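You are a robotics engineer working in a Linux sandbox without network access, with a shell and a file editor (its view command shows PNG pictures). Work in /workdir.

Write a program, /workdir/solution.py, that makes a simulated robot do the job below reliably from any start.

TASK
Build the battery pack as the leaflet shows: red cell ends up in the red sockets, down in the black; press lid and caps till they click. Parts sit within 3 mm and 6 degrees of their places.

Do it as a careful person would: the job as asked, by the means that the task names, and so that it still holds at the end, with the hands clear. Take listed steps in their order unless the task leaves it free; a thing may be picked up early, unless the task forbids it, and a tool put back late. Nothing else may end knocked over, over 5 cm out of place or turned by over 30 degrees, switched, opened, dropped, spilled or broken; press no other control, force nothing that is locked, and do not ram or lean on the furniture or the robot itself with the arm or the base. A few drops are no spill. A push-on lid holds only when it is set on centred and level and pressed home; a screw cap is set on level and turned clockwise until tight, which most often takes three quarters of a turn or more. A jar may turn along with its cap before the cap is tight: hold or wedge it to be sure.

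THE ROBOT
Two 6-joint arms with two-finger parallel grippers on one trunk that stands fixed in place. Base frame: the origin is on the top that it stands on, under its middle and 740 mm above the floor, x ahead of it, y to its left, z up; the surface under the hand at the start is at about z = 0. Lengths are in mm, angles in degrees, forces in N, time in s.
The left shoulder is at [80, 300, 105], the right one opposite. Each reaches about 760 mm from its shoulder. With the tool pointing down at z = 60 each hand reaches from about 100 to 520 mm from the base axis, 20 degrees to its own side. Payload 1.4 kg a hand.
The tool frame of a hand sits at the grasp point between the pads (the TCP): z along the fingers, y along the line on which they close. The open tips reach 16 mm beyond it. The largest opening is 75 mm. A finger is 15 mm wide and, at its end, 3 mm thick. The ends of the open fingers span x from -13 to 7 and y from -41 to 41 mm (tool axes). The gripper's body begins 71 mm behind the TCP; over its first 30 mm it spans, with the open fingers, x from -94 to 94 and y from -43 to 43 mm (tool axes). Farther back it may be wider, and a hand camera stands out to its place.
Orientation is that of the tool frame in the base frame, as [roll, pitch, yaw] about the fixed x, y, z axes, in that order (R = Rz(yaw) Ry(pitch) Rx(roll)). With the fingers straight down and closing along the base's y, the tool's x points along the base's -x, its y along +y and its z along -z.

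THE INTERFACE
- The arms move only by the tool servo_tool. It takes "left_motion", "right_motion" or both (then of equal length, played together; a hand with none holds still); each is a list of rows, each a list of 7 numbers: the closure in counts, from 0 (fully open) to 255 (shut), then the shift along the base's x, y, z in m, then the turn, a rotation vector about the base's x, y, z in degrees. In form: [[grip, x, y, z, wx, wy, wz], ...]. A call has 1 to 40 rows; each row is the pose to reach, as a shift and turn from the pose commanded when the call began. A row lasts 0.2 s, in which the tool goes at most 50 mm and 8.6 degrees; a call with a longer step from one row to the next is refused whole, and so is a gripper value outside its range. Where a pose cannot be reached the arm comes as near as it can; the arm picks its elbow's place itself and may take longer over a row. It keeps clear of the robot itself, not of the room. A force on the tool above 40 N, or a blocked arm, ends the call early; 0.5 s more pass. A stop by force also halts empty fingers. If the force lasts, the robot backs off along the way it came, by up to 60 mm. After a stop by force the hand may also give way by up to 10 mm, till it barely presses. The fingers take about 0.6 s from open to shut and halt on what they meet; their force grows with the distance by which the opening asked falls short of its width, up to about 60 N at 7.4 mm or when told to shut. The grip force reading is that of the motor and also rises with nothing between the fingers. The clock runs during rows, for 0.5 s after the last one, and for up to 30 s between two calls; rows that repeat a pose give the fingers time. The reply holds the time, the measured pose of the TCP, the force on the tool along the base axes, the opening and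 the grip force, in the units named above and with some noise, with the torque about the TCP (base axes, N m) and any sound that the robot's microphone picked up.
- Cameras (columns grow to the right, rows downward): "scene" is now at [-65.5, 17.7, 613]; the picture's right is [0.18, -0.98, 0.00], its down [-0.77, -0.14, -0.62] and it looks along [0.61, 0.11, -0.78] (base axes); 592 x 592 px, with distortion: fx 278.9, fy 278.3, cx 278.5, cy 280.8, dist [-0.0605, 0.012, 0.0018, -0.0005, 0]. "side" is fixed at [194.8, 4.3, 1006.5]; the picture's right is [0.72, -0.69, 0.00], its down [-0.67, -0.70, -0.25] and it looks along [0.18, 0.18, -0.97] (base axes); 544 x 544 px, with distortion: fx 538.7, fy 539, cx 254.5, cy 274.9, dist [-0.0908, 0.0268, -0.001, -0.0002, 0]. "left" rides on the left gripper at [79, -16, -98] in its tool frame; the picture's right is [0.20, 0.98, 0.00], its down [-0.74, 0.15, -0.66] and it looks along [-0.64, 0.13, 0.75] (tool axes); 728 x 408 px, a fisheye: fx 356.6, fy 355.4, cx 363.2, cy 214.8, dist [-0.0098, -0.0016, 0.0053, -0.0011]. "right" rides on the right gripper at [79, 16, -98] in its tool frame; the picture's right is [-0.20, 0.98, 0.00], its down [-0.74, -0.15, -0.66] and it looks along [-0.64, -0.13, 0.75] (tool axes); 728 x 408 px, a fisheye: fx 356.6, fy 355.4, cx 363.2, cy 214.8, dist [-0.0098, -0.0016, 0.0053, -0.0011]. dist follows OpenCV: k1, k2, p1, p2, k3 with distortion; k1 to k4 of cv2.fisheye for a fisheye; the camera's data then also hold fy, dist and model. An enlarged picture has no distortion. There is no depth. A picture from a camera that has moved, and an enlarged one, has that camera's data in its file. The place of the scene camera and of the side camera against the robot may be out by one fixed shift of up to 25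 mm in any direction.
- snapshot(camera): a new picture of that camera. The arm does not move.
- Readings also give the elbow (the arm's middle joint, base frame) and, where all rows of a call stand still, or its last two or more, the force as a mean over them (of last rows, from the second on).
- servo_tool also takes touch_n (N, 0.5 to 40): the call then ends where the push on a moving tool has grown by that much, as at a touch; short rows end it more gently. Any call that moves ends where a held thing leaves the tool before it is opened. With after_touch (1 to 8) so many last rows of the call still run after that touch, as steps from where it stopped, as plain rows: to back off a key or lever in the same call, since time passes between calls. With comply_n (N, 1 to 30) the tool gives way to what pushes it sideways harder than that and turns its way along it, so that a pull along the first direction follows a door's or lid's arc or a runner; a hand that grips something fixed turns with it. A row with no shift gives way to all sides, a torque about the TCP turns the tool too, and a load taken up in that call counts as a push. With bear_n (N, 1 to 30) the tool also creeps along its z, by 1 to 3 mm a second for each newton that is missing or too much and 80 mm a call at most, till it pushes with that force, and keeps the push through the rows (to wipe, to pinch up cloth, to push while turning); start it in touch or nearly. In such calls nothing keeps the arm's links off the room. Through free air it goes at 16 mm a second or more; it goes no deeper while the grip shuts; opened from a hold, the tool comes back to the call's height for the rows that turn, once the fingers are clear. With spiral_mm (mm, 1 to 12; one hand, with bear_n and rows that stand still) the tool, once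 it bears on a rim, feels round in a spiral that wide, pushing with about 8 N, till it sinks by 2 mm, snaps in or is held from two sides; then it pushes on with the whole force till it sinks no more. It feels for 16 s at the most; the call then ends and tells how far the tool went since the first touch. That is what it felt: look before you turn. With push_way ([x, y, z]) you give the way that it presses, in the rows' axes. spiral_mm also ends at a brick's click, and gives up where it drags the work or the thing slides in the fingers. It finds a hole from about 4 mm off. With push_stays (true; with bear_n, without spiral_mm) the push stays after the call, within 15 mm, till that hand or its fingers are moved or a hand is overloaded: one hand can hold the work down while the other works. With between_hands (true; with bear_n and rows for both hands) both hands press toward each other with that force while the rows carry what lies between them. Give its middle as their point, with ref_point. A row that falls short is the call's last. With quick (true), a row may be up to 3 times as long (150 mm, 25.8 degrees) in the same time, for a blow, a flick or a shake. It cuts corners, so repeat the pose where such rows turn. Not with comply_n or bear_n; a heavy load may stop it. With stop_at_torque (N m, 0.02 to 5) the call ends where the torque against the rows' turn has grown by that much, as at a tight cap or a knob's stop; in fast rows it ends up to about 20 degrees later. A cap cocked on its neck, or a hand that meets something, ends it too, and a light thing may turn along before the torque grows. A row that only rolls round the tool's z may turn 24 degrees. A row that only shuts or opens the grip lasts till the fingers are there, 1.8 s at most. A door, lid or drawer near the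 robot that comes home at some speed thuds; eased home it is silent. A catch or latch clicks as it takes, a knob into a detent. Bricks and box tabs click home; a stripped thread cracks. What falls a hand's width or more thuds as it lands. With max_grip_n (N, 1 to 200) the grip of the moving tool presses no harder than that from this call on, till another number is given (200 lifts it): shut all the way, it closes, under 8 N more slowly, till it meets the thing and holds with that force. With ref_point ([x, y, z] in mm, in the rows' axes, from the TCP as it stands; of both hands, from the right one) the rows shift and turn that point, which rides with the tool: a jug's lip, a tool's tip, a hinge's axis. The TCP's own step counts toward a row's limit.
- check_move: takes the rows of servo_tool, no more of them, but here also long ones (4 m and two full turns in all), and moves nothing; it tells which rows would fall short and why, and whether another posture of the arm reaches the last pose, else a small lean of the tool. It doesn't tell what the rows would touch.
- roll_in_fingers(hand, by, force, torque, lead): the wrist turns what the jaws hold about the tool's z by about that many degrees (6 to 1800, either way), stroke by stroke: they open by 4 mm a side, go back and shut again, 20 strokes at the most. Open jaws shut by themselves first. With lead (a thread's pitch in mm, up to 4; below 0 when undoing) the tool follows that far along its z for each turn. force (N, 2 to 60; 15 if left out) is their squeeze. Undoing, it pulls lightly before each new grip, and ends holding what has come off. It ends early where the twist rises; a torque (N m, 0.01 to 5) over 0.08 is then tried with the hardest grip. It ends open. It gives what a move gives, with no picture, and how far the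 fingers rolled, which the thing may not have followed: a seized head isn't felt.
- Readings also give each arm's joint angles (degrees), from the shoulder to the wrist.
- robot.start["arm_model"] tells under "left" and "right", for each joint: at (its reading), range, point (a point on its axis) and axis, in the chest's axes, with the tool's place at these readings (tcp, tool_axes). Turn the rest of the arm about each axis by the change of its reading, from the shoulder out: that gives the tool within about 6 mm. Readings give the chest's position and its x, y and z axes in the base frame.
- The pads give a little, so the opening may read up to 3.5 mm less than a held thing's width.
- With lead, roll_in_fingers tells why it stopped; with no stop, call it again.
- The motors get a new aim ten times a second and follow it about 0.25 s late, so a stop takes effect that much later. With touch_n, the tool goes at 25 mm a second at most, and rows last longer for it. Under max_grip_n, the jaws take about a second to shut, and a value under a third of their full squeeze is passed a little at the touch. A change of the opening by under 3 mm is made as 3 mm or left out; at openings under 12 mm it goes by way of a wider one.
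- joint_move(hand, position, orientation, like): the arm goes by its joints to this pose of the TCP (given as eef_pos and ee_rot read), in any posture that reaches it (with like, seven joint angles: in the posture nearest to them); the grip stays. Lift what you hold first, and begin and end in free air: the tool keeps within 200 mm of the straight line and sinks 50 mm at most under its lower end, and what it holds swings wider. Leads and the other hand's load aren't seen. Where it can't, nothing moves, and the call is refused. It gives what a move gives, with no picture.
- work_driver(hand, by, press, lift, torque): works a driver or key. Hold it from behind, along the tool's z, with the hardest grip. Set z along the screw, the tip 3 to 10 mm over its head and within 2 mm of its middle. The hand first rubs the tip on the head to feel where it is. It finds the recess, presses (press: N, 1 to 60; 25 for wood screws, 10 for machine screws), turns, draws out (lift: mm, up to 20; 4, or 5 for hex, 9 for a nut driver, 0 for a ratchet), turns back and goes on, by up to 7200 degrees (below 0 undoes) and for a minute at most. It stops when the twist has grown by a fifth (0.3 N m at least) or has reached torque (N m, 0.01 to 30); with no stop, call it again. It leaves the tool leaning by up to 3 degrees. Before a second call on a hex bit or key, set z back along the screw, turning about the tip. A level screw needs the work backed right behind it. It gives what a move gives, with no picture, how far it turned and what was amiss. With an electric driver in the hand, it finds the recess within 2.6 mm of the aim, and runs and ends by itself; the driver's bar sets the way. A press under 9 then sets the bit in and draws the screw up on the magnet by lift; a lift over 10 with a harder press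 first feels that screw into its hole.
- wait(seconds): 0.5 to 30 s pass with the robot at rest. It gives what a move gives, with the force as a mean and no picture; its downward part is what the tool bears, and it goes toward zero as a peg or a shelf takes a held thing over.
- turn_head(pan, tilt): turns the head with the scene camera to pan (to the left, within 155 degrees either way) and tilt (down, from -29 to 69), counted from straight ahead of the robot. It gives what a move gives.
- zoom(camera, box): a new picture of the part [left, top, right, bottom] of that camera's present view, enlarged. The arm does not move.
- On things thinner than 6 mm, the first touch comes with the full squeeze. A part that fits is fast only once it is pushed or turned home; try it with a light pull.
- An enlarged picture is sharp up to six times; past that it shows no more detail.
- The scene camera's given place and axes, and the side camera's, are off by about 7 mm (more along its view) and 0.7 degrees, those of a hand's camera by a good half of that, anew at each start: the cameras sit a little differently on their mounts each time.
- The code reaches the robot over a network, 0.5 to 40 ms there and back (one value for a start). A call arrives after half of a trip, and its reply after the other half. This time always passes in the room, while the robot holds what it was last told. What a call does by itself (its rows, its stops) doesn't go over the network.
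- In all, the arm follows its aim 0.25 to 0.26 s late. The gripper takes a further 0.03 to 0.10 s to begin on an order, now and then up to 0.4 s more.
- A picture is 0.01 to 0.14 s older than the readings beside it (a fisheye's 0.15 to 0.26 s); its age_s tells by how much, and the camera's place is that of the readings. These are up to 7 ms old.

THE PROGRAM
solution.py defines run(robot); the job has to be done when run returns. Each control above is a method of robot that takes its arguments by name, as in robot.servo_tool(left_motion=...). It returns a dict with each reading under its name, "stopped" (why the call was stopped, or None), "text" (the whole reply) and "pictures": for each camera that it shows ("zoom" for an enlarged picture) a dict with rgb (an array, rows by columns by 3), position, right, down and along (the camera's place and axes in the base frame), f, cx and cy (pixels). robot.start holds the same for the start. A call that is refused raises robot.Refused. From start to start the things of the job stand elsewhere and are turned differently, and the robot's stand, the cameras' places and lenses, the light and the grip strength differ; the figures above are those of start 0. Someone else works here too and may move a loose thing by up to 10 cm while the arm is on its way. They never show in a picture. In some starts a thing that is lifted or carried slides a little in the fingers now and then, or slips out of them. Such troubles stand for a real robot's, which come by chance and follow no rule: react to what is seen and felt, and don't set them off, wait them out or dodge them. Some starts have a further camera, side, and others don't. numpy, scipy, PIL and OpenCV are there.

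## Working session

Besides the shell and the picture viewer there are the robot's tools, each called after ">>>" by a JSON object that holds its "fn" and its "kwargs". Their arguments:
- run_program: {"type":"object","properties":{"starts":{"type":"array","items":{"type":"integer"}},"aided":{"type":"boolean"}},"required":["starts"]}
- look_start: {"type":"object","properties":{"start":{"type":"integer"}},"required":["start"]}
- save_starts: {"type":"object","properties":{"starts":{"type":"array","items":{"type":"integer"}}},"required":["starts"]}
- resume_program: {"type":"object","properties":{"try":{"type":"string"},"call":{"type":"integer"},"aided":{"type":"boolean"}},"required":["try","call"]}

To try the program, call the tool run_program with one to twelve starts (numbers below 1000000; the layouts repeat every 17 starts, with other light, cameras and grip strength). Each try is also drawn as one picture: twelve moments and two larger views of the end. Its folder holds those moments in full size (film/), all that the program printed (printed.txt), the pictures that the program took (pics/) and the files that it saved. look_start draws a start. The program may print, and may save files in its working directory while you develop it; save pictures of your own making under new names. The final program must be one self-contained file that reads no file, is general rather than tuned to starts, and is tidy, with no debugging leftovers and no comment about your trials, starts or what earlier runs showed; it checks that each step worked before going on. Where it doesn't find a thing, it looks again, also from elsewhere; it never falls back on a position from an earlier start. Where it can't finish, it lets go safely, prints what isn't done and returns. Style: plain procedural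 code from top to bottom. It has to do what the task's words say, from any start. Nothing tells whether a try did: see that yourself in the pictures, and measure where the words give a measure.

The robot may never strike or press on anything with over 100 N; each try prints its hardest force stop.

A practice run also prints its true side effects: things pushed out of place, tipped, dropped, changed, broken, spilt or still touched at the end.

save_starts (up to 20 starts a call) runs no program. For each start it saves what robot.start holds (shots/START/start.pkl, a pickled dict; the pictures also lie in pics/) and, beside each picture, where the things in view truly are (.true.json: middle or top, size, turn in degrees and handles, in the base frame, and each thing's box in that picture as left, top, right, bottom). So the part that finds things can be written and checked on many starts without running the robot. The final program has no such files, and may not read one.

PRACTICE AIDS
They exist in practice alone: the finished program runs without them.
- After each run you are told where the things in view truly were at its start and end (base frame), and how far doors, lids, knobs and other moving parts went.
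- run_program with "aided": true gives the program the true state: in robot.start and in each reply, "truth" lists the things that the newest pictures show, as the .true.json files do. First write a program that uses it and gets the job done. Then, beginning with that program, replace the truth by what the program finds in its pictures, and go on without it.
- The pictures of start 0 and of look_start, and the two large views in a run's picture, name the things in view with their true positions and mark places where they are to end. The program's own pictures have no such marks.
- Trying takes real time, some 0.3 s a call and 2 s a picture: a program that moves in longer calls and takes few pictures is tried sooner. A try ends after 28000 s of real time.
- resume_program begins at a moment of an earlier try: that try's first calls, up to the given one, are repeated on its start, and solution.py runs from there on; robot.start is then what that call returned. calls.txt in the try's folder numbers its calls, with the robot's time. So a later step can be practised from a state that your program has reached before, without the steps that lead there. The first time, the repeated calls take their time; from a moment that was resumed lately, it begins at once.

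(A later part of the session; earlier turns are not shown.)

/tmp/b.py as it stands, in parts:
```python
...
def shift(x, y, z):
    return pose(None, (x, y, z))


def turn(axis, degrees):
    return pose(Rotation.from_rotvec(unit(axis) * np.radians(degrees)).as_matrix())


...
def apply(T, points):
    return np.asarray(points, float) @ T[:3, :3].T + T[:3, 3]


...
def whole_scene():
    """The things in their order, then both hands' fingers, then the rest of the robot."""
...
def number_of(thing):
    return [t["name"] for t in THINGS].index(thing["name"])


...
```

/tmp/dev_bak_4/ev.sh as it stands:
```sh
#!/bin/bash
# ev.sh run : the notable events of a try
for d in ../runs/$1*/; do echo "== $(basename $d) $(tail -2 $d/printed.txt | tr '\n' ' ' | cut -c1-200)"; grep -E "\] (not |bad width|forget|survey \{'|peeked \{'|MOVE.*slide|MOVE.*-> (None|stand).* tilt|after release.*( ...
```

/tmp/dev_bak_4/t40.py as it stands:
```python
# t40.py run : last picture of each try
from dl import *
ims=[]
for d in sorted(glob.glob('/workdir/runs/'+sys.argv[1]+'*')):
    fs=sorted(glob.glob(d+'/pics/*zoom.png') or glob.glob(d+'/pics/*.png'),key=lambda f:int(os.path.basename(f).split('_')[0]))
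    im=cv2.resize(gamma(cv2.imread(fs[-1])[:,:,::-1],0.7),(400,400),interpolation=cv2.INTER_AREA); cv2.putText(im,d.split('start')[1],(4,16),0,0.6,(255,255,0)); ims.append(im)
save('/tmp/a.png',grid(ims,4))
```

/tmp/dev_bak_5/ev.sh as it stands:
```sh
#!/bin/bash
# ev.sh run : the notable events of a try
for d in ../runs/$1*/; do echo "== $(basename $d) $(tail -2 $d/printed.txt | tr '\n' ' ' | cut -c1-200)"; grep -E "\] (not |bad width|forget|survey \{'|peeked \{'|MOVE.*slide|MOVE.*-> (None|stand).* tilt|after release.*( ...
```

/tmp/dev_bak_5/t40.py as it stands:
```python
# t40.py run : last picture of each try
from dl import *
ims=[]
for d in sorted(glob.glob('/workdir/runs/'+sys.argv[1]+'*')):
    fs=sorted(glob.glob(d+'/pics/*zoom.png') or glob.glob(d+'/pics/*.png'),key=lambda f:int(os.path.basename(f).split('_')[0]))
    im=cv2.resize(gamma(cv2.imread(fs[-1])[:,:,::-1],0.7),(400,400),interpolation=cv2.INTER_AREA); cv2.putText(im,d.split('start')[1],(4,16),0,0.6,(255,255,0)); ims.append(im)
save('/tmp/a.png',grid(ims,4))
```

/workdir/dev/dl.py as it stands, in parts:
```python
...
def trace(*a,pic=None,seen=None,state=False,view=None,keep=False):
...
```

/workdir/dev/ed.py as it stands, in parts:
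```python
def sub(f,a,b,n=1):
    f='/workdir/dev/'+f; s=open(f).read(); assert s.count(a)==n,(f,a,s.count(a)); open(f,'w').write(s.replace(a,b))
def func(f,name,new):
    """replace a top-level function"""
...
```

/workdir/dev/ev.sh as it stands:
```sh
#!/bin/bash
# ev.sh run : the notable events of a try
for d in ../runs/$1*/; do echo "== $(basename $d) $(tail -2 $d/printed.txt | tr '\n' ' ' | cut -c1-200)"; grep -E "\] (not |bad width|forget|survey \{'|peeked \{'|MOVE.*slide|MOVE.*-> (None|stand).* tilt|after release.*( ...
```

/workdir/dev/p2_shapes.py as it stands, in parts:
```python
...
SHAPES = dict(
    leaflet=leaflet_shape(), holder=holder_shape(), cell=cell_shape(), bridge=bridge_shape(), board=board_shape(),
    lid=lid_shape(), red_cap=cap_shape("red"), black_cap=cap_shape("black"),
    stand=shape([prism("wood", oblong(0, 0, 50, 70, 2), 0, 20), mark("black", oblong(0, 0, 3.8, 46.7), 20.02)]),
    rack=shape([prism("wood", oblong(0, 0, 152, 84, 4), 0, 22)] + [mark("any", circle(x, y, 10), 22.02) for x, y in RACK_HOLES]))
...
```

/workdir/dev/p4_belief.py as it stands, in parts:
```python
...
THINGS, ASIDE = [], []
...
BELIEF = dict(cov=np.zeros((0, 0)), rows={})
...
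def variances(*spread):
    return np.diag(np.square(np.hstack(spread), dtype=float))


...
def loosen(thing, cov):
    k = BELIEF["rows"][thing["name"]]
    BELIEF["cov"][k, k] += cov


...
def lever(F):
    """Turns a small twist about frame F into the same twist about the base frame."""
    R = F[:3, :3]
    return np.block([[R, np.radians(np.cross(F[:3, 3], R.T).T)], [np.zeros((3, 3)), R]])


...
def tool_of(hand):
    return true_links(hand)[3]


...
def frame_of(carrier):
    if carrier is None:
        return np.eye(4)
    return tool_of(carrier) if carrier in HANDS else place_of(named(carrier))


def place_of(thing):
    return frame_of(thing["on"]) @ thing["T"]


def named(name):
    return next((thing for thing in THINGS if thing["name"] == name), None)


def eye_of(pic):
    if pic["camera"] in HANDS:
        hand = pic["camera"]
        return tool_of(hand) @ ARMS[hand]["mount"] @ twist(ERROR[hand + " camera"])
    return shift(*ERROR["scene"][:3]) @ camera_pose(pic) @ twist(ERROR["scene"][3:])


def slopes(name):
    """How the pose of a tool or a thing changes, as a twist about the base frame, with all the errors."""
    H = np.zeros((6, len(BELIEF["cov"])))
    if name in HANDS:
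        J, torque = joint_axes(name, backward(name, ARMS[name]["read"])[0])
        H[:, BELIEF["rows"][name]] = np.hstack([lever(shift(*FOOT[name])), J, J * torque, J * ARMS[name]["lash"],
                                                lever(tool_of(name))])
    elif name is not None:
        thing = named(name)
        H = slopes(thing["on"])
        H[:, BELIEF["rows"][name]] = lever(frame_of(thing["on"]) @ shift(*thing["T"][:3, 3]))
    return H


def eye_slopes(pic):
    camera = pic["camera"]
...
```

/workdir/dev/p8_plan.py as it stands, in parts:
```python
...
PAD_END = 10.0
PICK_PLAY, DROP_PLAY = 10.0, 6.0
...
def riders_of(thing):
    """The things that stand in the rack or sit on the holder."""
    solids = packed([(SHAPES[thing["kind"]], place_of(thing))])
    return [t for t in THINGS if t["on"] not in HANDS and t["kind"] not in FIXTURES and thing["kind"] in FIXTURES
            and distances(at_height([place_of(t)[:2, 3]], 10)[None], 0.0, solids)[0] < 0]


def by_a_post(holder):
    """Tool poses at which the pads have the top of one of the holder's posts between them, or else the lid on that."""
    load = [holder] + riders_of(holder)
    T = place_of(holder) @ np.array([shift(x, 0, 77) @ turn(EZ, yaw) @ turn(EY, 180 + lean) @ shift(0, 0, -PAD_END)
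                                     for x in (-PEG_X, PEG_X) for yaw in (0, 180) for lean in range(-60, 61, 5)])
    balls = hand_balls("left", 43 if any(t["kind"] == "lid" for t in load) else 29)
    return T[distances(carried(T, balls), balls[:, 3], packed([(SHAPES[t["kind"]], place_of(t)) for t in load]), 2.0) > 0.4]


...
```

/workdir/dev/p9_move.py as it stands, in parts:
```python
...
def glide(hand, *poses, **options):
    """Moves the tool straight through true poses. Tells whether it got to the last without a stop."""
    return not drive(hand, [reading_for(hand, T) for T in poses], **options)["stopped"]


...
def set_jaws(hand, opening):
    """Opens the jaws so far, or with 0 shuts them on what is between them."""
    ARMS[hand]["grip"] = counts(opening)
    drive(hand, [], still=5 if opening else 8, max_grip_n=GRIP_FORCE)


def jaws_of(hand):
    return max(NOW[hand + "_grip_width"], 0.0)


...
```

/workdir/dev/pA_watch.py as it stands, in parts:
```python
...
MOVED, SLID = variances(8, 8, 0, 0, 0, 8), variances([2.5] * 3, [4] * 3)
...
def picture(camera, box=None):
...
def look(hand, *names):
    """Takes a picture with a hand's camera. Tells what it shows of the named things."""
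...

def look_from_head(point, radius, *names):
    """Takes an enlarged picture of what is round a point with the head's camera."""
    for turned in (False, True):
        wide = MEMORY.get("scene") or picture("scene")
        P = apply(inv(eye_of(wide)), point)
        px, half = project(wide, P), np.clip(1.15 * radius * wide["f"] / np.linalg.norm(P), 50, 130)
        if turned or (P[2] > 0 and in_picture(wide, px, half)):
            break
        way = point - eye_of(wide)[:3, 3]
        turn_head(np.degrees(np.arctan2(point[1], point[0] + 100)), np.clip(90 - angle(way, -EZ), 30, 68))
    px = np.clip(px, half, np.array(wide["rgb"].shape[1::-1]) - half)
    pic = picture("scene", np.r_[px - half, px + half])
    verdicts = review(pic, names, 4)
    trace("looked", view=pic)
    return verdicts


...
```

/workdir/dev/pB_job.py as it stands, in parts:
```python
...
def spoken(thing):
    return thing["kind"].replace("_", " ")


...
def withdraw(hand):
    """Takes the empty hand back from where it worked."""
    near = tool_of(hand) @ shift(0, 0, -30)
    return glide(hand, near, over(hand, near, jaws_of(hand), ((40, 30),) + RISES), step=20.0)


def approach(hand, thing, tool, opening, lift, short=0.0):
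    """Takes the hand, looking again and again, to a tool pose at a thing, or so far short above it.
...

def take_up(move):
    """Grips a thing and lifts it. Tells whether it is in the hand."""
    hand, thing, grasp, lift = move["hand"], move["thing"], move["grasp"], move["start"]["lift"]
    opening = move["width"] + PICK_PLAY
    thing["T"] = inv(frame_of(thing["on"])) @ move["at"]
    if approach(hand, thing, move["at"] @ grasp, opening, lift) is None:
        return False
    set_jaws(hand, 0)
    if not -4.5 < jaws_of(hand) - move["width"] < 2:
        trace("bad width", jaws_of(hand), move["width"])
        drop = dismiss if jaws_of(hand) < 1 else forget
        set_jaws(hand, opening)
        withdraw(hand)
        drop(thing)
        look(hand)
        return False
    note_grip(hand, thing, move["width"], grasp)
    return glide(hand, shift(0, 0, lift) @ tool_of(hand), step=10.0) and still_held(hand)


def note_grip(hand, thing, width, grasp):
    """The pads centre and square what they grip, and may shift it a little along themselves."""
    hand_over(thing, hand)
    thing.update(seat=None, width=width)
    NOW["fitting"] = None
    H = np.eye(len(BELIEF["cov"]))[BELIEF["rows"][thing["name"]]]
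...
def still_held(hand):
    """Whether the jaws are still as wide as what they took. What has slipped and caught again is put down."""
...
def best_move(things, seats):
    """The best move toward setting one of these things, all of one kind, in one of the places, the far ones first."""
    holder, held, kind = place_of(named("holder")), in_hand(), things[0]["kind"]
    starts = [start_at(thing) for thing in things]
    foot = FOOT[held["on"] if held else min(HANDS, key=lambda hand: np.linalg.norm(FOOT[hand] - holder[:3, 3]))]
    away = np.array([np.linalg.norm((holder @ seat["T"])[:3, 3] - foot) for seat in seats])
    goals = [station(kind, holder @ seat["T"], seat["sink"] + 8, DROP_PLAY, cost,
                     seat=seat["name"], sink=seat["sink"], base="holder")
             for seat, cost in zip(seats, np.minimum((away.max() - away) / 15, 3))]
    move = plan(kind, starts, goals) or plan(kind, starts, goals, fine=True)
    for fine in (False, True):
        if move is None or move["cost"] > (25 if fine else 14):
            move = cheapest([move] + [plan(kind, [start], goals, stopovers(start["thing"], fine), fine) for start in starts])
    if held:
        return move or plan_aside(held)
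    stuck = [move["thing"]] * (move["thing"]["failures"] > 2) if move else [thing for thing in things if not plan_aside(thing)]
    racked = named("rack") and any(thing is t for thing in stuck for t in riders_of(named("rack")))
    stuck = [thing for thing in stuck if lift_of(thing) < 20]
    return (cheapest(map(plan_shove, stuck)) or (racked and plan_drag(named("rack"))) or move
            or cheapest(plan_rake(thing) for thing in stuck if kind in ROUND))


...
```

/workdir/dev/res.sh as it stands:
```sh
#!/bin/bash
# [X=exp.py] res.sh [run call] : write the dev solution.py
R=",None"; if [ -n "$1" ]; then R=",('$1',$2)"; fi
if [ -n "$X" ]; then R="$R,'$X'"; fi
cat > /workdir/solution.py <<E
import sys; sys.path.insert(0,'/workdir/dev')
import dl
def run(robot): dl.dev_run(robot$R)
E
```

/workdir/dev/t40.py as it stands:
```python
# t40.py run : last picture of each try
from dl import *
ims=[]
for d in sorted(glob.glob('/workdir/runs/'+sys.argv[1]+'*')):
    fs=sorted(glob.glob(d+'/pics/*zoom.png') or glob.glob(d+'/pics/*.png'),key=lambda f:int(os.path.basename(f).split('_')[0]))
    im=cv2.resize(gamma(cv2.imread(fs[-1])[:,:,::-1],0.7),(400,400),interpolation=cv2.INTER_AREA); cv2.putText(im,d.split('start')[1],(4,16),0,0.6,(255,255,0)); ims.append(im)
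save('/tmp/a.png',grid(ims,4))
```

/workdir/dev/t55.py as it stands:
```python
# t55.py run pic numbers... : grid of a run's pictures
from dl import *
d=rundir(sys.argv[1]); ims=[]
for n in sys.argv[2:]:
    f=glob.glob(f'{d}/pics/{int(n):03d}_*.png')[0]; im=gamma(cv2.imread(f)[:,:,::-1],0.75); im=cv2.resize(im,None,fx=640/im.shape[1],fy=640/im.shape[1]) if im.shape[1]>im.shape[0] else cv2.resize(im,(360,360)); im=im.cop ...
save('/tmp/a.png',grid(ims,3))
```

```bash
cd /workdir/dev; export OMP_NUM_THREADS=1; python - <<'E'
from ed import *
sub('p4_belief.py','''        H[:, BELIEF["rows"][name]] = lever(frame_of(thing["on"]) @ shift(*thing["T"][:3, 3]))
    return H
''','''        H[:, BELIEF["rows"][name]] = lever(frame_of(thing["on"]) @ shift(*thing["T"][:3, 3]))
        if thing["kind"] in ROUND and thing["on"] not in HANDS and abs(thing["T"][2, 2]) > 0.8:
            H[:, BELIEF["rows"][name].stop - 1] = 0  # the spin of an upright round thing means nothing
    return H
''')
sub('pA_watch.py','''def look_from_head(point''','''def came_along(hand, thing, base):
    """Whether the hand's camera shows that what a thing stood in has risen with it."""
    pic, scene, number, found = picture(hand), whole_scene(), number_of(base), [(0.45, 0.0)]
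    hole = np.r_[place_of(thing)[:2, 3], 20]
    for rise in (0, 11, 22):
        scene[number] = (SHAPES[base["kind"]], shift(0, 0, rise) @ place_of(base))
        seen = fit(pic, eye_of(pic), scene, [number], shift(*hole + rise * EZ), variances([3] * 3, [3] * 3))
        if seen and seen["count"] > 30:
            found.append((seen["share"], apply(seen["move"], hole + rise * EZ)[2] - hole[2]))
    trace("came along?", base["name"], np.round(found[1:], 2).tolist(), thing["name"], state=True)
    return max(found)[1] > 9


def look_from_head(point''')
func('pB_job.py','take_up','''
def take_up(move):
    """Grips a thing and lifts it. Tells whether it is in the hand, and free of what it stood in."""
    hand, thing, grasp, lift = move["hand"], move["thing"], move["grasp"], move["start"]["lift"]
    opening = move["width"] + PICK_PLAY
    thing["T"] = inv(frame_of(thing["on"])) @ move["at"]
    if approach(hand, thing, move["at"] @ grasp, opening, lift) is None:
        return False
    set_jaws(hand, 0)
    gripped, base, drop = tool_of(hand), standing_in(thing), dismiss if jaws_of(hand) < 1 else forget
    if -4.5 < jaws_of(hand) - move["width"] < 2:
        note_grip(hand, thing, move["width"], grasp)
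        lifted = glide(hand, shift(0, 0, lift) @ gripped, step=10.0) and still_held(hand)
        if not (lifted and base and came_along(hand, thing, base)):
            return lifted
        print("The %s stuck in the %s." % (spoken(thing), spoken(base)))
        glide(hand, gripped, step=5.0)
        loosen(base, MOVED)
    trace("bad width or stuck", jaws_of(hand), move["width"])
    drop(thing)
    set_jaws(hand, opening)
    withdraw(hand)
    look(hand)
    return False
''')
sub('p8_plan.py','''def by_a_post(holder):''','''def standing_in(thing):
    """The rack, stand or holder that a thing is in, if any."""
    return next((base for base in THINGS if base["kind"] in FIXTURES[1:] and any(t is thing for t in riders_of(base))), None)


def by_a_post(holder):''')
sub('pB_job.py','''    racked = named("rack") and any(thing is t for thing in stuck for t in riders_of(named("rack")))
''','''    racked = named("rack") and any(standing_in(thing) is named("rack") for thing in stuck)
''')
E
grep -n "stand=" p2_shapes.py | cut -c1-200
cat > x6.py <<'E'
_tu=take_up; _n=[0]
def take_up(move):
    if standing_in(move['thing']) and _n[0]%2==0 and _n[0]<8:
        a=(11,-11,14,-9)[_n[0]//2]
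        move['grasp']=move['grasp']@shift(0,0,PAD_END)@turn(EX,a)@shift(0,0,-PAD_END); trace('PROVOKE',a)
    _n[0]+=bool(standing_in(move['thing']))
    return _tu(move)
_os=open_seats
def open_seats():
    s=_os(); return s if s and s[0]['T'][1,3]>0 and s[0]['kind']=='cell' else []
E
X=x6.py ./res.sh
```

```text
142:    stand=shape([prism("wood", oblong(0, 0, 50, 70, 2), 0, 20), mark("black", oblong(0, 0, 3.8, 46.7), 20.02)]),
```

>>> {"fn": "run_program", "kwargs": {"starts": [508,511,514,516], "aided": true}}

```text
start 508: the program ran to its end; ended at 309 s after 178 calls; force stops 0; side effects: none; picture: runs/044_start508/film.png
truly, at the start (base frame, mm): cell holder middle [279.0, 345.0, 48.0], turned 146.0 degrees; pack cell middle [417.0, 384.0, 33.0], turned 179.0 degrees; pack cell middle [495.0, 500.0, 33.0], turned -35.0 degrees; pack cell middle [452.0, 283.0, 33.0], turned 150.0 degrees; pack cell middle [247.0, 194.0, 33.0], turned -176.0 degrees; pack cell middle [626.0, 431.0, 38.0], turned -141.0 degrees; pack cell middle [573.0, 440.0, 38.0], turned -141.0 degrees; pack cell middle [545.0, 417.0, 38.0], turned -141.0 degrees; pack cell middle [542.0, 363.0, 38.0], turned -141.0 degrees; contact bridge middle [155.0, 235.0, 12.0], turned 10.0 degrees; contact bridge middle [168.0, -52.0, 12.0], turned 108.0 degrees; contact bridge middle [351.0, 95.0, 12.0], turned 20.0 degrees; contact bridge middle [131.0, 31.0, 12.0], turned -95.0 degrees; balancer board middle [418.0, 161.0, 7.0], turned 38.0 degrees; pack lid middle [354.0, 559.0, 5.0], turned -147.0 degrees; red terminal cap middle [360.0, 203.0, 9.0], turned -118.0 degrees
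truly, at the end (base frame, mm): cell holder middle [279.0, 345.0, 48.0], turned 146.0 degrees; pack cell middle [417.0, 384.0, 33.0], turned 179.0 degrees; pack cell middle [495.0, 500.0, 33.0], turned -35.0 degrees; pack cell middle [452.0, 283.0, 33.0], turned 150.0 degrees; pack cell middle [247.0, 194.0, 33.0], turned -176.0 degrees; pack cell middle [227.0, 359.0, 40.0], turned -88.0 degrees; pack cell middle [255.0, 340.0, 40.0], turned 157.0 degrees; pack cell middle [283.0, 320.0, 40.0], turned -177.0 degrees; pack cell middle [311.0, 301.0, 40.0], turned -145.0 degrees; contact bridge middle [155.0, 235.0, 12.0], turned 10.0 degrees; contact bridge middle [168.0, -52.0, 12.0], turned 108.0 degrees; contact bridge middle [351.0, 95.0, 12.0], turned 20.0 degrees; contact bridge middle [131.0, 31.0, 12.0], turned -95.0 degrees; balancer board middle [418.0, 161.0, 7.0], turned 38.0 degrees; pack lid middle [354.0, 559.0, 5.0], turned -147.0 degrees; red terminal cap middle [360.0, 203.0, 9.0], turned -118.0 degrees
Not done: cell at (-51, -18); cell at (-17, -18); cell at (17, -18); cell at (51, -18); bridge at (-51, 0); bridge at (-17, 0); bridge at (17, 0); bridge at (51, 0); board at (108, 0); lid at (0, 0); red cap at (-107, -18); black cap at (-107, 18).
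calls 178 real 335 clock 308.8

start 511: the program ran to its end; ended at 527 s after 344 calls; force stops 0; side effects: none; picture: runs/044_start511/film.png
truly, at the start (base frame, mm): cell holder middle [372.0, 58.0, 48.0], turned -30.0 degrees; pack cell middle [216.0, 44.0, 33.0], turned -14.0 degrees; pack cell middle [524.0, 312.0, 33.0], turned 179.0 degrees; pack cell middle [253.0, 267.0, 33.0], turned 33.0 degrees; pack cell middle [202.0, 235.0, 33.0], turned 160.0 degrees; pack cell middle [398.0, 324.0, 38.0], turned -90.0 degrees; pack cell middle [358.0, 288.0, 38.0], turned -90.0 degrees; pack cell middle [358.0, 252.0, 38.0], turned -90.0 degrees; pack cell middle [398.0, 216.0, 38.0], turned -90.0 degrees; contact bridge middle [320.0, -130.0, 12.0], turned 83.0 degrees; contact bridge middle [569.0, -258.0, 12.0], turned 72.0 degrees; contact bridge middle [180.0, -180.0, 12.0], turned 143.0 degrees; contact bridge middle [586.0, -357.0, 12.0], turned 148.0 degrees; balancer board middle [287.0, -381.0, 7.0], turned 10.0 degrees; pack lid middle [113.0, 54.0, 5.0], turned -97.0 degrees; red terminal cap middle [391.0, -340.0, 9.0], turned 97.0 degrees
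truly, at the end (base frame, mm): cell holder middle [369.0, 60.0, 48.0], turned -30.0 degrees; pack cell middle [216.0, 44.0, 33.0], turned -14.0 degrees; pack cell middle [524.0, 312.0, 33.0], turned 179.0 degrees; pack cell middle [253.0, 267.0, 33.0], turned 33.0 degrees; pack cell middle [202.0, 235.0, 33.0], turned 160.0 degrees; pack cell middle [393.0, 67.0, 40.0], turned -119.0 degrees; pack cell middle [334.0, 101.0, 40.0], turned -123.0 degrees; pack cell middle [363.0, 84.0, 40.0], turned -56.0 degrees; pack cell middle [422.0, 50.0, 40.0], turned -122.0 degrees; contact bridge middle [320.0, -130.0, 12.0], turned 83.0 degrees; contact bridge middle [569.0, -258.0, 12.0], turned 72.0 degrees; contact bridge middle [180.0, -180.0, 12.0], turned 143.0 degrees; contact bridge middle [586.0, -357.0, 12.0], turned 148.0 degrees; balancer board middle [287.0, -381.0, 7.0], turned 10.0 degrees; pack lid middle [113.0, 54.0, 5.0], turned -97.0 degrees; red terminal cap middle [391.0, -340.0, 9.0], turned 97.0 degrees
The cell stuck in the rack.
Not done: cell at (-51, -18); cell at (-17, -18); cell at (17, -18); cell at (51, -18); bridge at (-51, 0); bridge at (-17, 0); bridge at (17, 0); bridge at (51, 0); board at (108, 0); lid at (0, 0); red cap at (-107, -18); black cap at (-107, 18).
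calls 344 real 556 clock 527.1

start 514: the program ran to its end; ended at 435 s after 241 calls; force stops 0; side effects: none; picture: runs/044_start514/film.png
truly, at the start (base frame, mm): cell holder middle [410.0, 221.0, 48.0], turned 89.0 degrees; pack cell middle [512.0, 356.0, 33.0], turned 83.0 degrees; pack cell middle [197.0, 575.0, 33.0], turned 67.0 degrees; pack cell middle [403.0, 593.0, 33.0], turned 1.0 degrees; pack cell middle [294.0, 533.0, 33.0], turned 109.0 degrees; pack cell middle [367.0, 514.0, 38.0], turned -84.0 degrees; pack cell middle [331.0, 474.0, 38.0], turned -84.0 degrees; pack cell middle [335.0, 438.0, 38.0], turned -84.0 degrees; pack cell middle [379.0, 406.0, 38.0], turned -84.0 degrees; contact bridge middle [240.0, -143.0, 12.0], turned -155.0 degrees; contact bridge middle [309.0, 141.0, 12.0], turned -42.0 degrees; contact bridge middle [524.0, 127.0, 12.0], turned 151.0 degrees; contact bridge middle [212.0, 32.0, 12.0], turned -37.0 degrees; balancer board middle [227.0, 138.0, 9.0], turned 70.0 degrees; pack lid middle [197.0, 255.0, 5.0], turned -70.0 degrees; red terminal cap middle [518.0, 37.0, 9.0], turned 116.0 degrees
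truly, at the end (base frame, mm): cell holder middle [410.0, 221.0, 48.0], turned 89.0 degrees; pack cell middle [512.0, 356.0, 33.0], turned 83.0 degrees; pack cell middle [197.0, 575.0, 33.0], turned 67.0 degrees; pack cell middle [403.0, 593.0, 33.0], turned 1.0 degrees; pack cell middle [294.0, 533.0, 33.0], turned 109.0 degrees; pack cell middle [393.0, 272.0, 40.0], turned -59.0 degrees; pack cell middle [392.0, 204.0, 40.0], turned 3.0 degrees; pack cell middle [392.0, 170.0, 40.0], turned -167.0 degrees; pack cell middle [392.0, 238.0, 40.0], turned -47.0 degrees; contact bridge middle [240.0, -143.0, 12.0], turned -155.0 degrees; contact bridge middle [309.0, 141.0, 12.0], turned -42.0 degrees; contact bridge middle [524.0, 127.0, 12.0], turned 151.0 degrees; contact bridge middle [212.0, 32.0, 12.0], turned -37.0 degrees; balancer board middle [227.0, 138.0, 9.0], turned 70.0 degrees; pack lid middle [197.0, 255.0, 5.0], turned -70.0 degrees; red terminal cap middle [518.0, 37.0, 9.0], turned 116.0 degrees
The cell stuck in the rack.
Not done: cell at (-51, -18); cell at (-17, -18); cell at (17, -18); cell at (51, -18); bridge at (-51, 0); bridge at (-17, 0); bridge at (17, 0); bridge at (51, 0); board at (108, 0); lid at (0, 0); red cap at (-107, -18); black cap at (-107, 18).
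calls 241 real 471 clock 435.4

start 516: the program ran to its end; ended at 457 s after 240 calls; force stops 0; side effects: none; picture: runs/044_start516/film.png
truly, at the start (base frame, mm): cell holder middle [356.0, 30.0, 48.0], turned 6.0 degrees; pack cell middle [96.0, -146.0, 33.0], turned -139.0 degrees; pack cell middle [366.0, 129.0, 33.0], turned -123.0 degrees; pack cell middle [128.0, 25.0, 33.0], turned -127.0 degrees; pack cell middle [54.0, -69.0, 33.0], turned 107.0 degrees; pack cell middle [69.0, 145.0, 38.0], turned 4.0 degrees; pack cell middle [107.0, 107.0, 38.0], turned 4.0 degrees; pack cell middle [143.0, 109.0, 38.0], turned 4.0 degrees; pack cell middle [177.0, 151.0, 38.0], turned 4.0 degrees; contact bridge middle [417.0, 197.0, 12.0], turned 61.0 degrees; contact bridge middle [643.0, 114.0, 12.0], turned 176.0 degrees; contact bridge middle [691.0, 184.0, 12.0], turned -91.0 degrees; contact bridge middle [685.0, -45.0, 12.0], turned -36.0 degrees; balancer board middle [370.0, -122.0, 7.0], turned -58.0 degrees; pack lid middle [380.0, -62.0, 5.0], turned 0.0 degrees; red terminal cap middle [625.0, 11.0, 9.0], turned 23.0 degrees
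truly, at the end (base frame, mm): cell holder middle [356.0, 30.0, 48.0], turned 6.0 degrees; pack cell middle [96.0, -146.0, 33.0], turned -139.0 degrees; pack cell middle [366.0, 129.0, 33.0], turned -123.0 degrees; pack cell middle [128.0, 25.0, 33.0], turned -127.0 degrees; pack cell middle [54.0, -69.0, 33.0], turned 107.0 degrees; pack cell middle [303.0, 42.0, 40.0], turned -52.0 degrees; pack cell middle [337.0, 46.0, 40.0], turned 22.0 degrees; pack cell middle [370.0, 49.0, 40.0], turned 8.0 degrees; pack cell middle [404.0, 53.0, 40.0], turned -48.0 degrees; contact bridge middle [417.0, 197.0, 12.0], turned 61.0 degrees; contact bridge middle [643.0, 114.0, 12.0], turned 176.0 degrees; contact bridge middle [691.0, 184.0, 12.0], turned -91.0 degrees; contact bridge middle [685.0, -45.0, 12.0], turned -36.0 degrees; balancer board middle [370.0, -122.0, 7.0], turned -58.0 degrees; pack lid middle [380.0, -62.0, 5.0], turned 0.0 degrees; red terminal cap middle [625.0, 11.0, 9.0], turned 23.0 degrees
The cell stuck in the rack.
The cell slipped in the right hand.
Not done: cell at (-51, -18); cell at (-17, -18); cell at (17, -18); cell at (51, -18); bridge at (-51, 0); bridge at (-17, 0); bridge at (17, 0); bridge at (51, 0); board at (108, 0); lid at (0, 0); red cap at (-107, -18); black cap at (-107, 18).
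calls 240 real 485 clock 456.6
```

```bash
cd /workdir/dev; for s in 508 511 514 516; do echo $s; grep -A1 "PROVOKE\|came along\|stuck" ../runs/044_start$s/trace.txt | grep "PROVOKE\|came along\|stuck\|TRUTH" | cut -c1-230; done
```

```text
508
[30] PROVOKE 11
[45] came along? rack [[0.81, 0.73], [0.86, 1.13], [0.45, 15.36]] cell 6
    TRUTH cell 5 err [ 3.7  6.5 -0.7] true [544.0, 412.0, 38.0] tilt 180 | cell 6 err [-0.5  4.  -0.9] true [544.0, 361.0, 66.0] tilt 172 | lid err [7.2 4.9 0. ] true [354.0, 559.0, 5.0] tilt 0
[83] came along? rack [[0.96, 0.37], [0.97, 0.46], [0.67, 10.05]] cell 5
    TRUTH cell 5 err [ 2.8  1.3 -1.9] true [544.0, 411.0, 68.0] tilt 180
[102] PROVOKE -11
[116] came along? rack [[0.86, 0.44], [0.86, 0.54], [0.23, 17.51]] cell 8
    TRUTH cell 8 err [ 2.5 -1.7 -2.8] true [572.0, 437.0, 68.0] tilt 172
[154] came along? rack [[0.97, 0.59], [0.96, 0.64], [0.12, 22.98]] cell 4
    TRUTH cell 4 err [ 2.9 -1.2 -1.2] true [623.0, 433.0, 68.0] tilt 180
511
[30] PROVOKE 11
[46] came along? rack [[0.71, 25.04], [0.71, 25.7], [0.69, 26.32]] cell 7
    TRUTH cell 7 err [-1.4  5.6  0.1] true [398.0, 326.0, 64.0] tilt 173 | cell err [  0.2   0.9 -25.5] true [357.0, 288.0, 63.0] tilt 178 | cell 2 err [  0.5   0.9 -24.5] true [357.0, 252.0, 62.0] tilt 178 | cell 3 err [  0.5   0
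[47] bad width or stuck 17.2 18
[62] came along? rack [[0.89, 0.79], [0.88, 1.1], [0.28, 15.93]] cell 3
    TRUTH cell 3 err [-1.   0.2 -0.2] true [397.0, 216.0, 66.0] tilt 180
[86] PROVOKE -11
[98] came along? rack [[0.96, -0.13], [0.95, 0.12], [0.94, 0.6]] cell 7
    TRUTH cell 7 err [-1.3 -1.6 -1.7] true [399.0, 322.0, 68.0] tilt 172
[135] came along? rack [[0.96, 0.61], [0.95, 0.94], [0.33, 23.17]] cell 2
    TRUTH cell 2 err [ 0.5  1.2 -0.1] true [357.0, 252.0, 66.0] tilt 180 | lid err [-2.3 -9.3  0.1] true [113.0, 54.0, 5.0] tilt 0
[157] PROVOKE 14
[173] came along? rack [[0.96, 0.94], [0.95, 1.1], [0.96, 1.82]] cell
    TRUTH cell err [ 0.8  5.  -2.5] true [356.0, 288.0, 68.0] tilt 167 | lid err [-2.3 -9.3  0.1] true [113.0, 54.0, 5.0] tilt 0
514
[44] PROVOKE 11
[58] came along? rack [[0.89, 0.01], [0.88, 0.33], [0.4, 14.06]] cell
    TRUTH cell err [-2.5 -1.3 -0.7] true [332.0, 474.0, 68.0] tilt 170
[129] came along? rack [[0.92, 0.13], [0.9, 0.45], [0.62, 16.62]] cell 3
    TRUTH cell 3 err [-1.7  0.   0.6] true [335.0, 441.0, 66.0] tilt 180
[153] PROVOKE -11
[166] came along? rack [[0.8, 25.9], [0.84, 26.46], [0.86, 26.64]] cell 2
    TRUTH cell 6 err [ -3.9   1.4 -24.9] true [374.0, 515.0, 62.0] tilt 178 | cell 2 err [ 0.8 -3.  -1.2] true [380.0, 405.0, 65.0] tilt 172
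[167] bad width or stuck 17.4 18
[184] came along? rack [[0.86, -0.27], [0.89, 0.13], [0.83, 1.31]] cell 2
    TRUTH cell 2 err [-0.1  0.7  0. ] true [378.0, 407.0, 68.0] tilt 179
[201] PROVOKE 14
[214] came along? rack [[0.83, 0.39], [0.82, 0.64], [0.87, 1.12]] cell 6
    TRUTH cell 6 err [-4.7  4.4 -2.3] true [375.0, 513.0, 65.0] tilt 168
516
[30] PROVOKE 11
[44] came along? rack [[0.24, 8.67], [0.71, 27.38], [0.75, 27.54]] cell 2
    TRUTH cell 5 err [  1.1   3.2 -23.9] true [69.0, 147.0, 62.0] tilt 179 | cell 4 err [  1.7   3.3 -25.5] true [107.0, 108.0, 63.0] tilt 179 | cell 4 err [-34.3   1.3 -26.5] true [143.0, 110.0, 64.0] tilt 179 | cell 2 err [ 4.2 
[45] bad width or stuck 17.4 18
[70] PROVOKE -11
[82] came along? rack [[0.73, 0.69], [0.73, 0.98], [0.33, 11.16]] cell 2
    TRUTH cell 7 err [-4.4  6.1 -0.5] true [96.0, -146.0, 33.0] tilt 0 | cell 8 err [-3.1  7.5 -0.5] true [54.0, -69.0, 33.0] tilt 0 | cell 2 err [ 0.8  1.8 -2.3] true [178.0, 153.0, 71.0] tilt 171 | bridge err [ 3.3 -6.9 -0.9] tr
[135] came along? rack [[0.85, 0.12], [0.82, 0.25], [0.3, 15.24]] cell 3
    TRUTH cell 3 err [ 2.3  4.9 -1. ] true [145.0, 114.0, 68.0] tilt 180 | bridge 3 err [ 5.2 -6.5 -1. ] true [691.0, 184.0, 12.0] tilt 0
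[157] PROVOKE 14
[172] came along? rack [[0.91, 0.51], [0.92, 0.61], [0.45, 13.2]] cell 4
    TRUTH cell 5 err [-4.6  7.7 -0.1] true [77.0, 148.0, 38.0] tilt 180 | cell 4 err [-4.2  6.5 -1.5] true [113.0, 112.0, 67.0] tilt 168 | bridge 3 err [ 4.9 -5.8 -1. ] true [691.0, 184.0, 12.0] tilt 0
[212] came along? rack [[0.96, -0.06], [0.96, 0.43], [0.65, 10.55]] cell 5
    TRUTH cell 5 err [ 1.7  6.7 -0.2] true [76.0, 147.0, 67.0] tilt 179 | bridge 3 err [ 4.9 -6.1 -1. ] true [691.0, 184.0, 12.0] tilt 0
```

```bash
cd /workdir/dev; ./ev.sh 044_start511 150 | uniq -f1 -c | tail -n 32; python t40.py 041
```

```text
      1 == 044_start511 Not done: cell at (-51, -18); cell at (-17, -18); cell at (17, -18); cell at (51, -18); bridge at (-51, 0); bridge at (-17, 0); bridge at (17, 0); bridge at (51, 0); board at (108, 0); lid at (0, 0); 
      1 [47] bad width or stuck 17 18
      1 [47] forget cell 7 [398 331 37]
      1 [282] not placed cell
```

View /workdir/runs/041_start511/film.png

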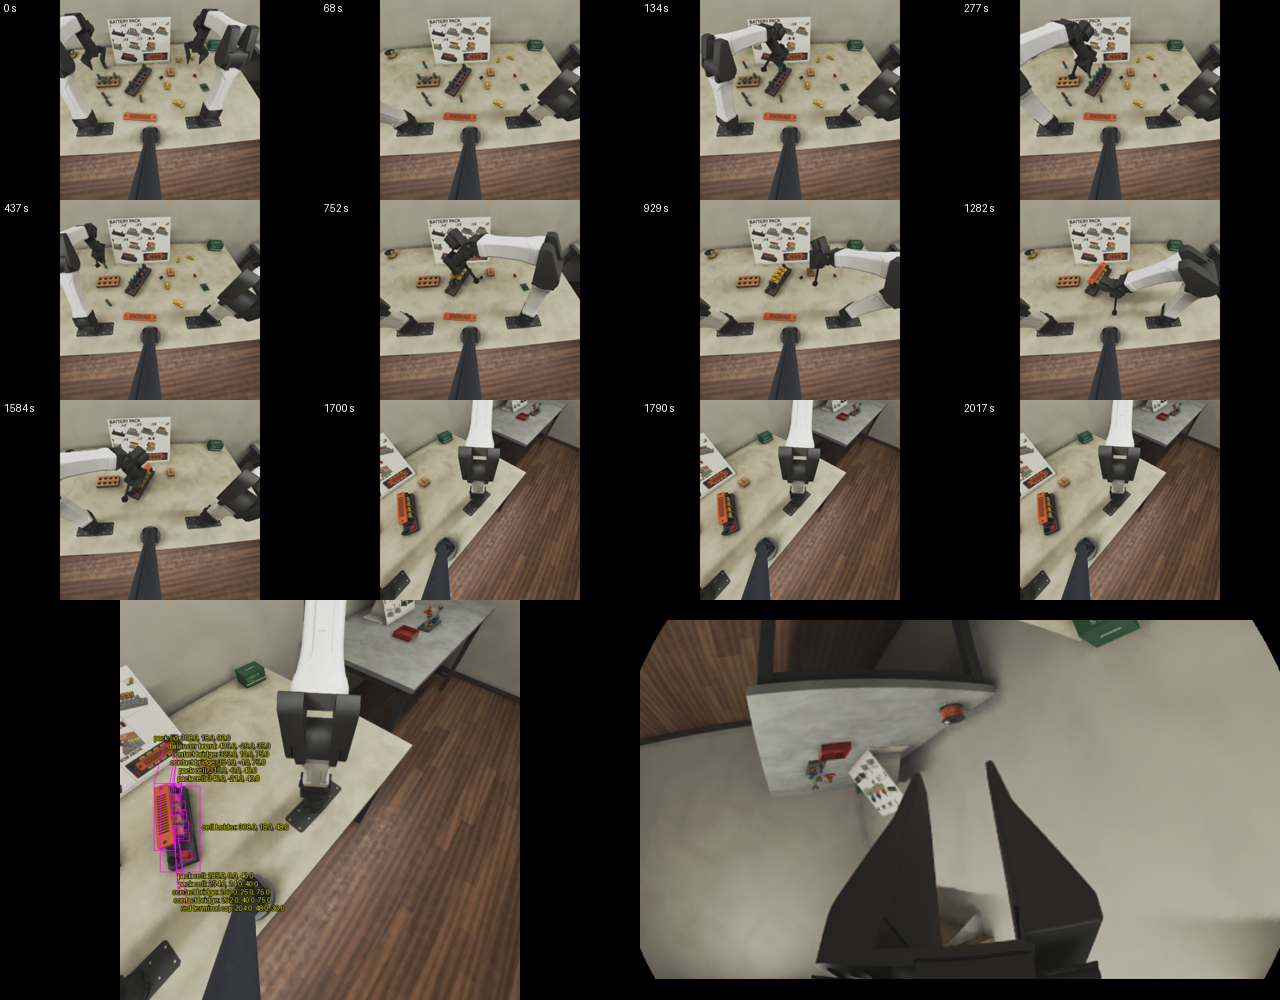

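```bash
cd /workdir/runs/041_start511; python - <<'E'
import glob,os,re
fs=sorted([f for f in os.listdir('pics') if f.endswith('.png') and not f.startswith('000')],key=lambda f:int(f.split('_')[0]))
C=[l.split() for l in open('calls.txt')]; P=[c for c in C if c[3] in('snapshot','zoom')]
print(len(fs),len(P))
print(' '.join(f"{c[0]}@{float(c[1]):.0f}:{f[:-4]}" for c,f in zip(P,fs) if 1400<float(c[1])<1760))
E
```

```text
297 297
827@1404:886_left 829@1406:888_left 831@1408:890_left 841@1429:901_left 846@1435:906_left 847@1436:907_zoom 852@1440:912_left 853@1441:913_zoom 864@1453:924_left 865@1453:925_zoom 873@1462:933_left 874@1462:934_zoom 884@1473:944_left 885@1474:945_zoom 896@1485:956_left 897@1486:957_zoom 908@1498:968_left 909@1498:969_zoom 918@1508:979_left 919@1509:980_zoom 929@1520:990_left 930@1521:991_zoom 932@1527:993_left 936@1566:997_left 938@1568:999_left 940@1570:1001_left 952@1588:1014_left 956@1603:1018_scene 957@1604:1019_zoom 958@1605:1020_zoom 959@1606:1021_zoom 960@1606:1022_zoom 961@1607:1023_zoom 963@1611:1025_scene 964@1613:1026_zoom 965@1614:1027_zoom 966@1614:1028_zoom 968@1618:1030_scene 969@1619:1031_zoom 970@1620:1032_zoom 971@1621:1033_zoom 972@1621:1034_zoom 973@1622:1035_zoom 974@1623:1036_zoom 978@1651:1040_left 980@1652:1042_left 982@1654:1044_left 990@1668:1052_left 995@1685:1057_scene 996@1686:1058_zoom 997@1687:1059_zoom 998@1688:1060_zoom 999@1688:1061_zoom 1000@1689:1062_zoom 1002@1693:1064_scene 1003@1695:1065_zoom 1004@1696:1066_zoom 1005@1696:1067_zoom 1007@1700:1069_scene 1008@1701:1070_zoom 1009@1702:1071_zoom 1010@1703:1072_zoom 1011@1704:1073_zoom 1012@1704:1074_zoom 1017@1730:1079_left 1023@1759:1085_right
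```

```bash
cd /workdir/dev; python t55.py 041_start511 901 912 933 968 990 993 1001 1014 1018 1044 1052 1057
```

```text
(no output)
```

View /tmp/a.png

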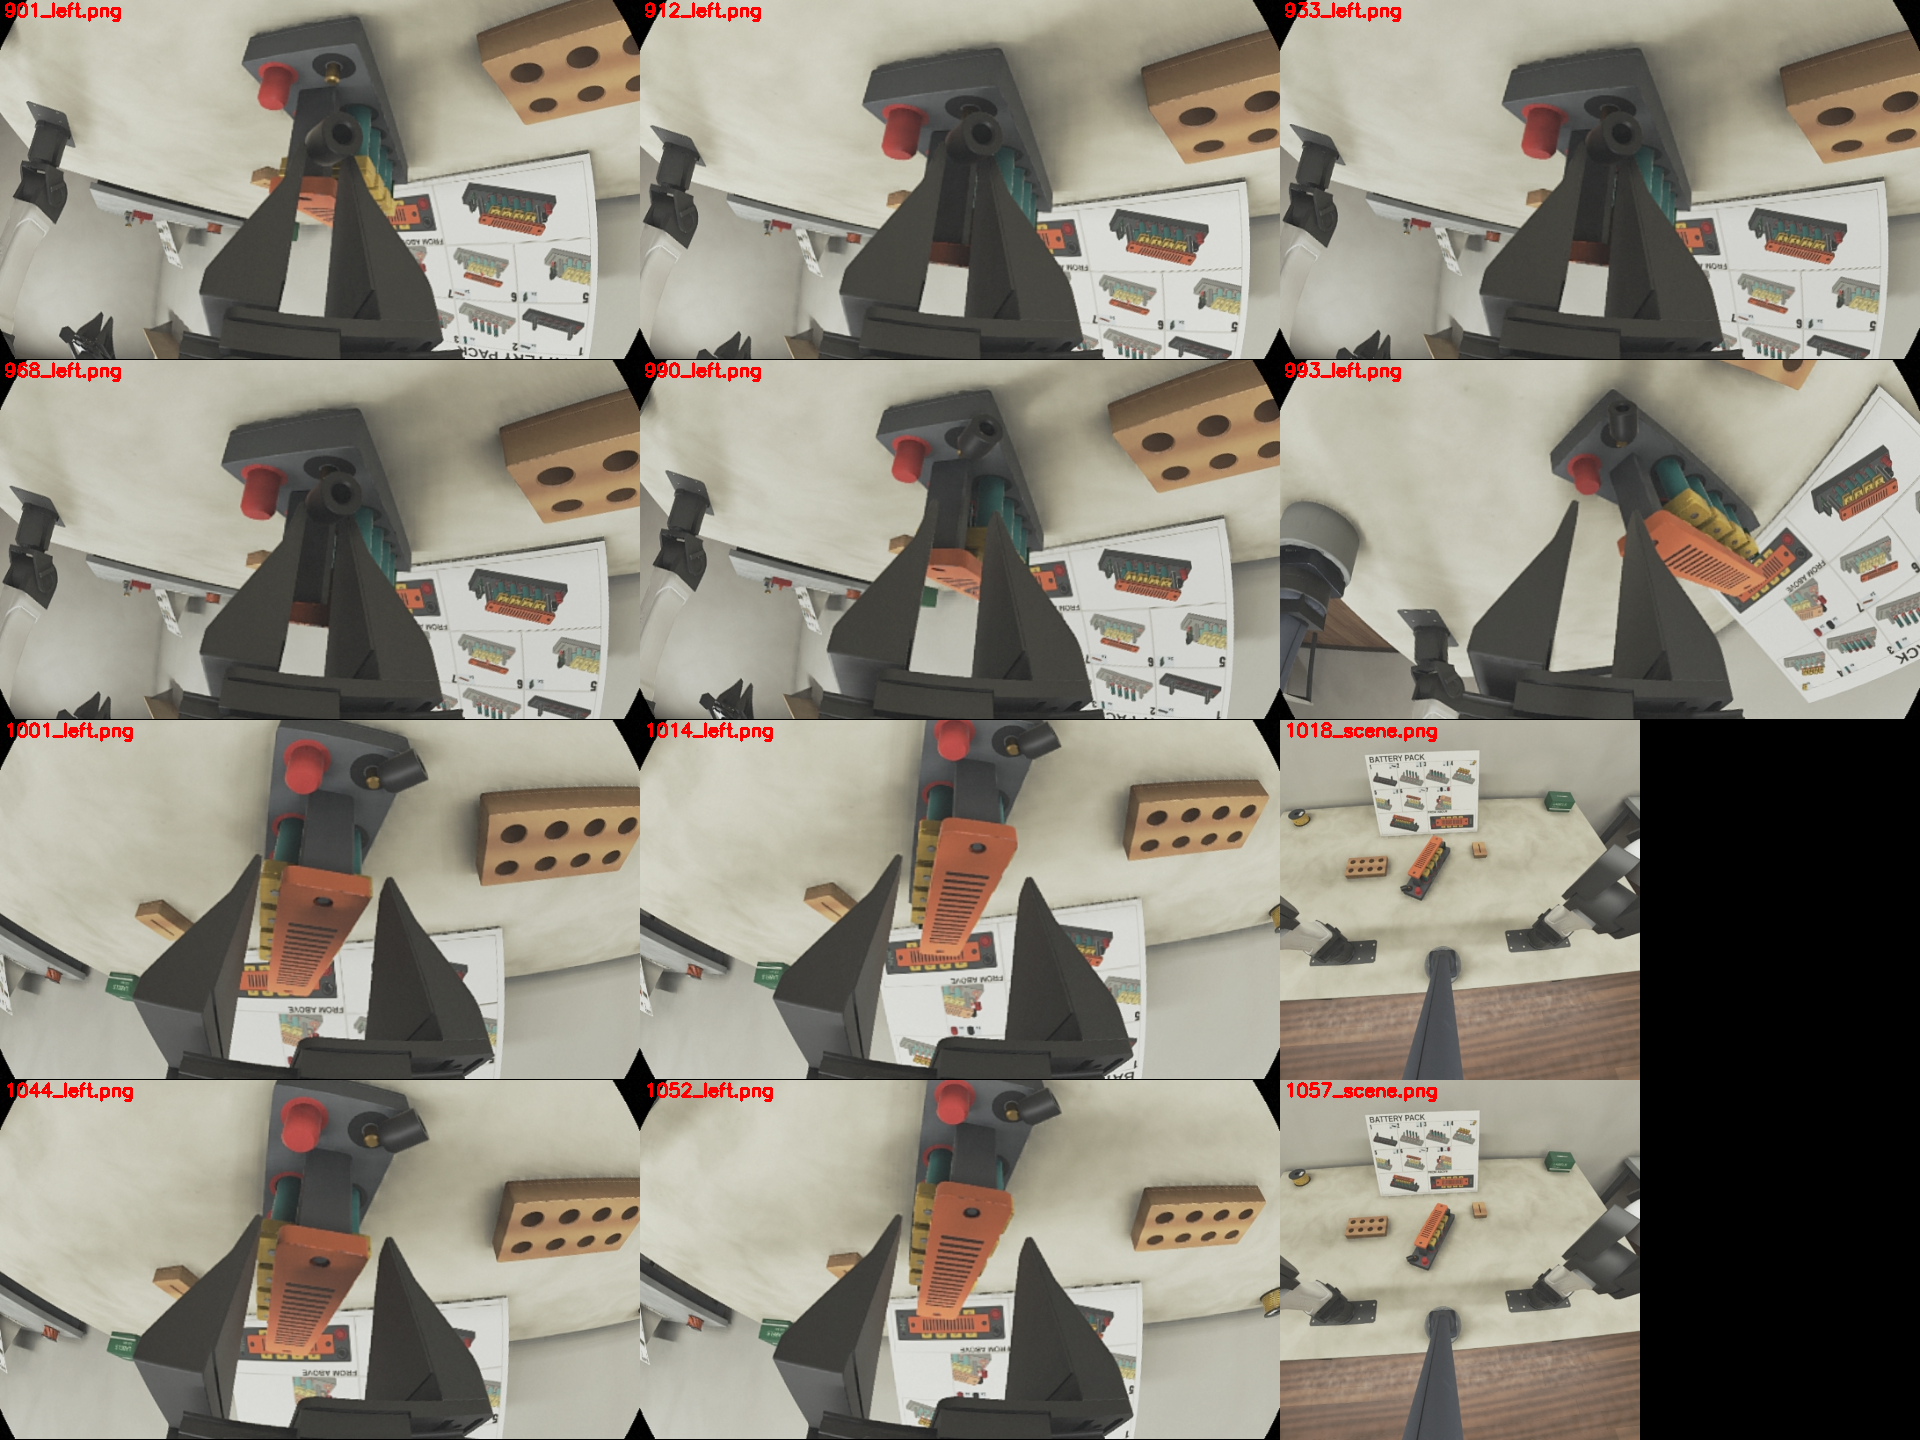

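```bash
cd /workdir/dev; python t40.py 041; cp /tmp/a.png /tmp/b.png; ls ../runs/041_start511/pics | grep png | sort -n | tail -n 42 | tr '\n' ' '; ls ../runs/041_start511/pics | grep png | sort -n | awk -F_ '$1>840 && $1<902' | tr '\n' ' '
```

```text
1072_zoom.png 1073_zoom.png 1074_zoom.png 1079_left.png 1085_right.png 1090_scene.png 1091_zoom.png 1092_zoom.png 1093_zoom.png 1094_zoom.png 1096_scene.png 1097_zoom.png 1098_zoom.png 1099_zoom.png 1101_scene.png 1102_zoom.png 1103_zoom.png 1104_zoom.png 1105_zoom.png 1106_zoom.png 1110_left.png 1116_right.png 1118_right.png 1120_right.png 1130_right.png 1136_right.png 1141_right.png 1149_right.png 1157_left.png 1159_left.png 1161_left.png 1172_left.png 1177_left.png 1178_zoom.png 1183_left.png 1184_zoom.png 1190_left.png 1195_left.png 1197_left.png 1199_left.png 1207_left.png 1211_zoom.png 841_zoom.png 850_right.png 854_right.png 856_right.png 858_right.png 869_right.png 874_right.png 878_right.png 879_zoom.png 886_left.png 888_left.png 890_left.png 901_left.png 
```

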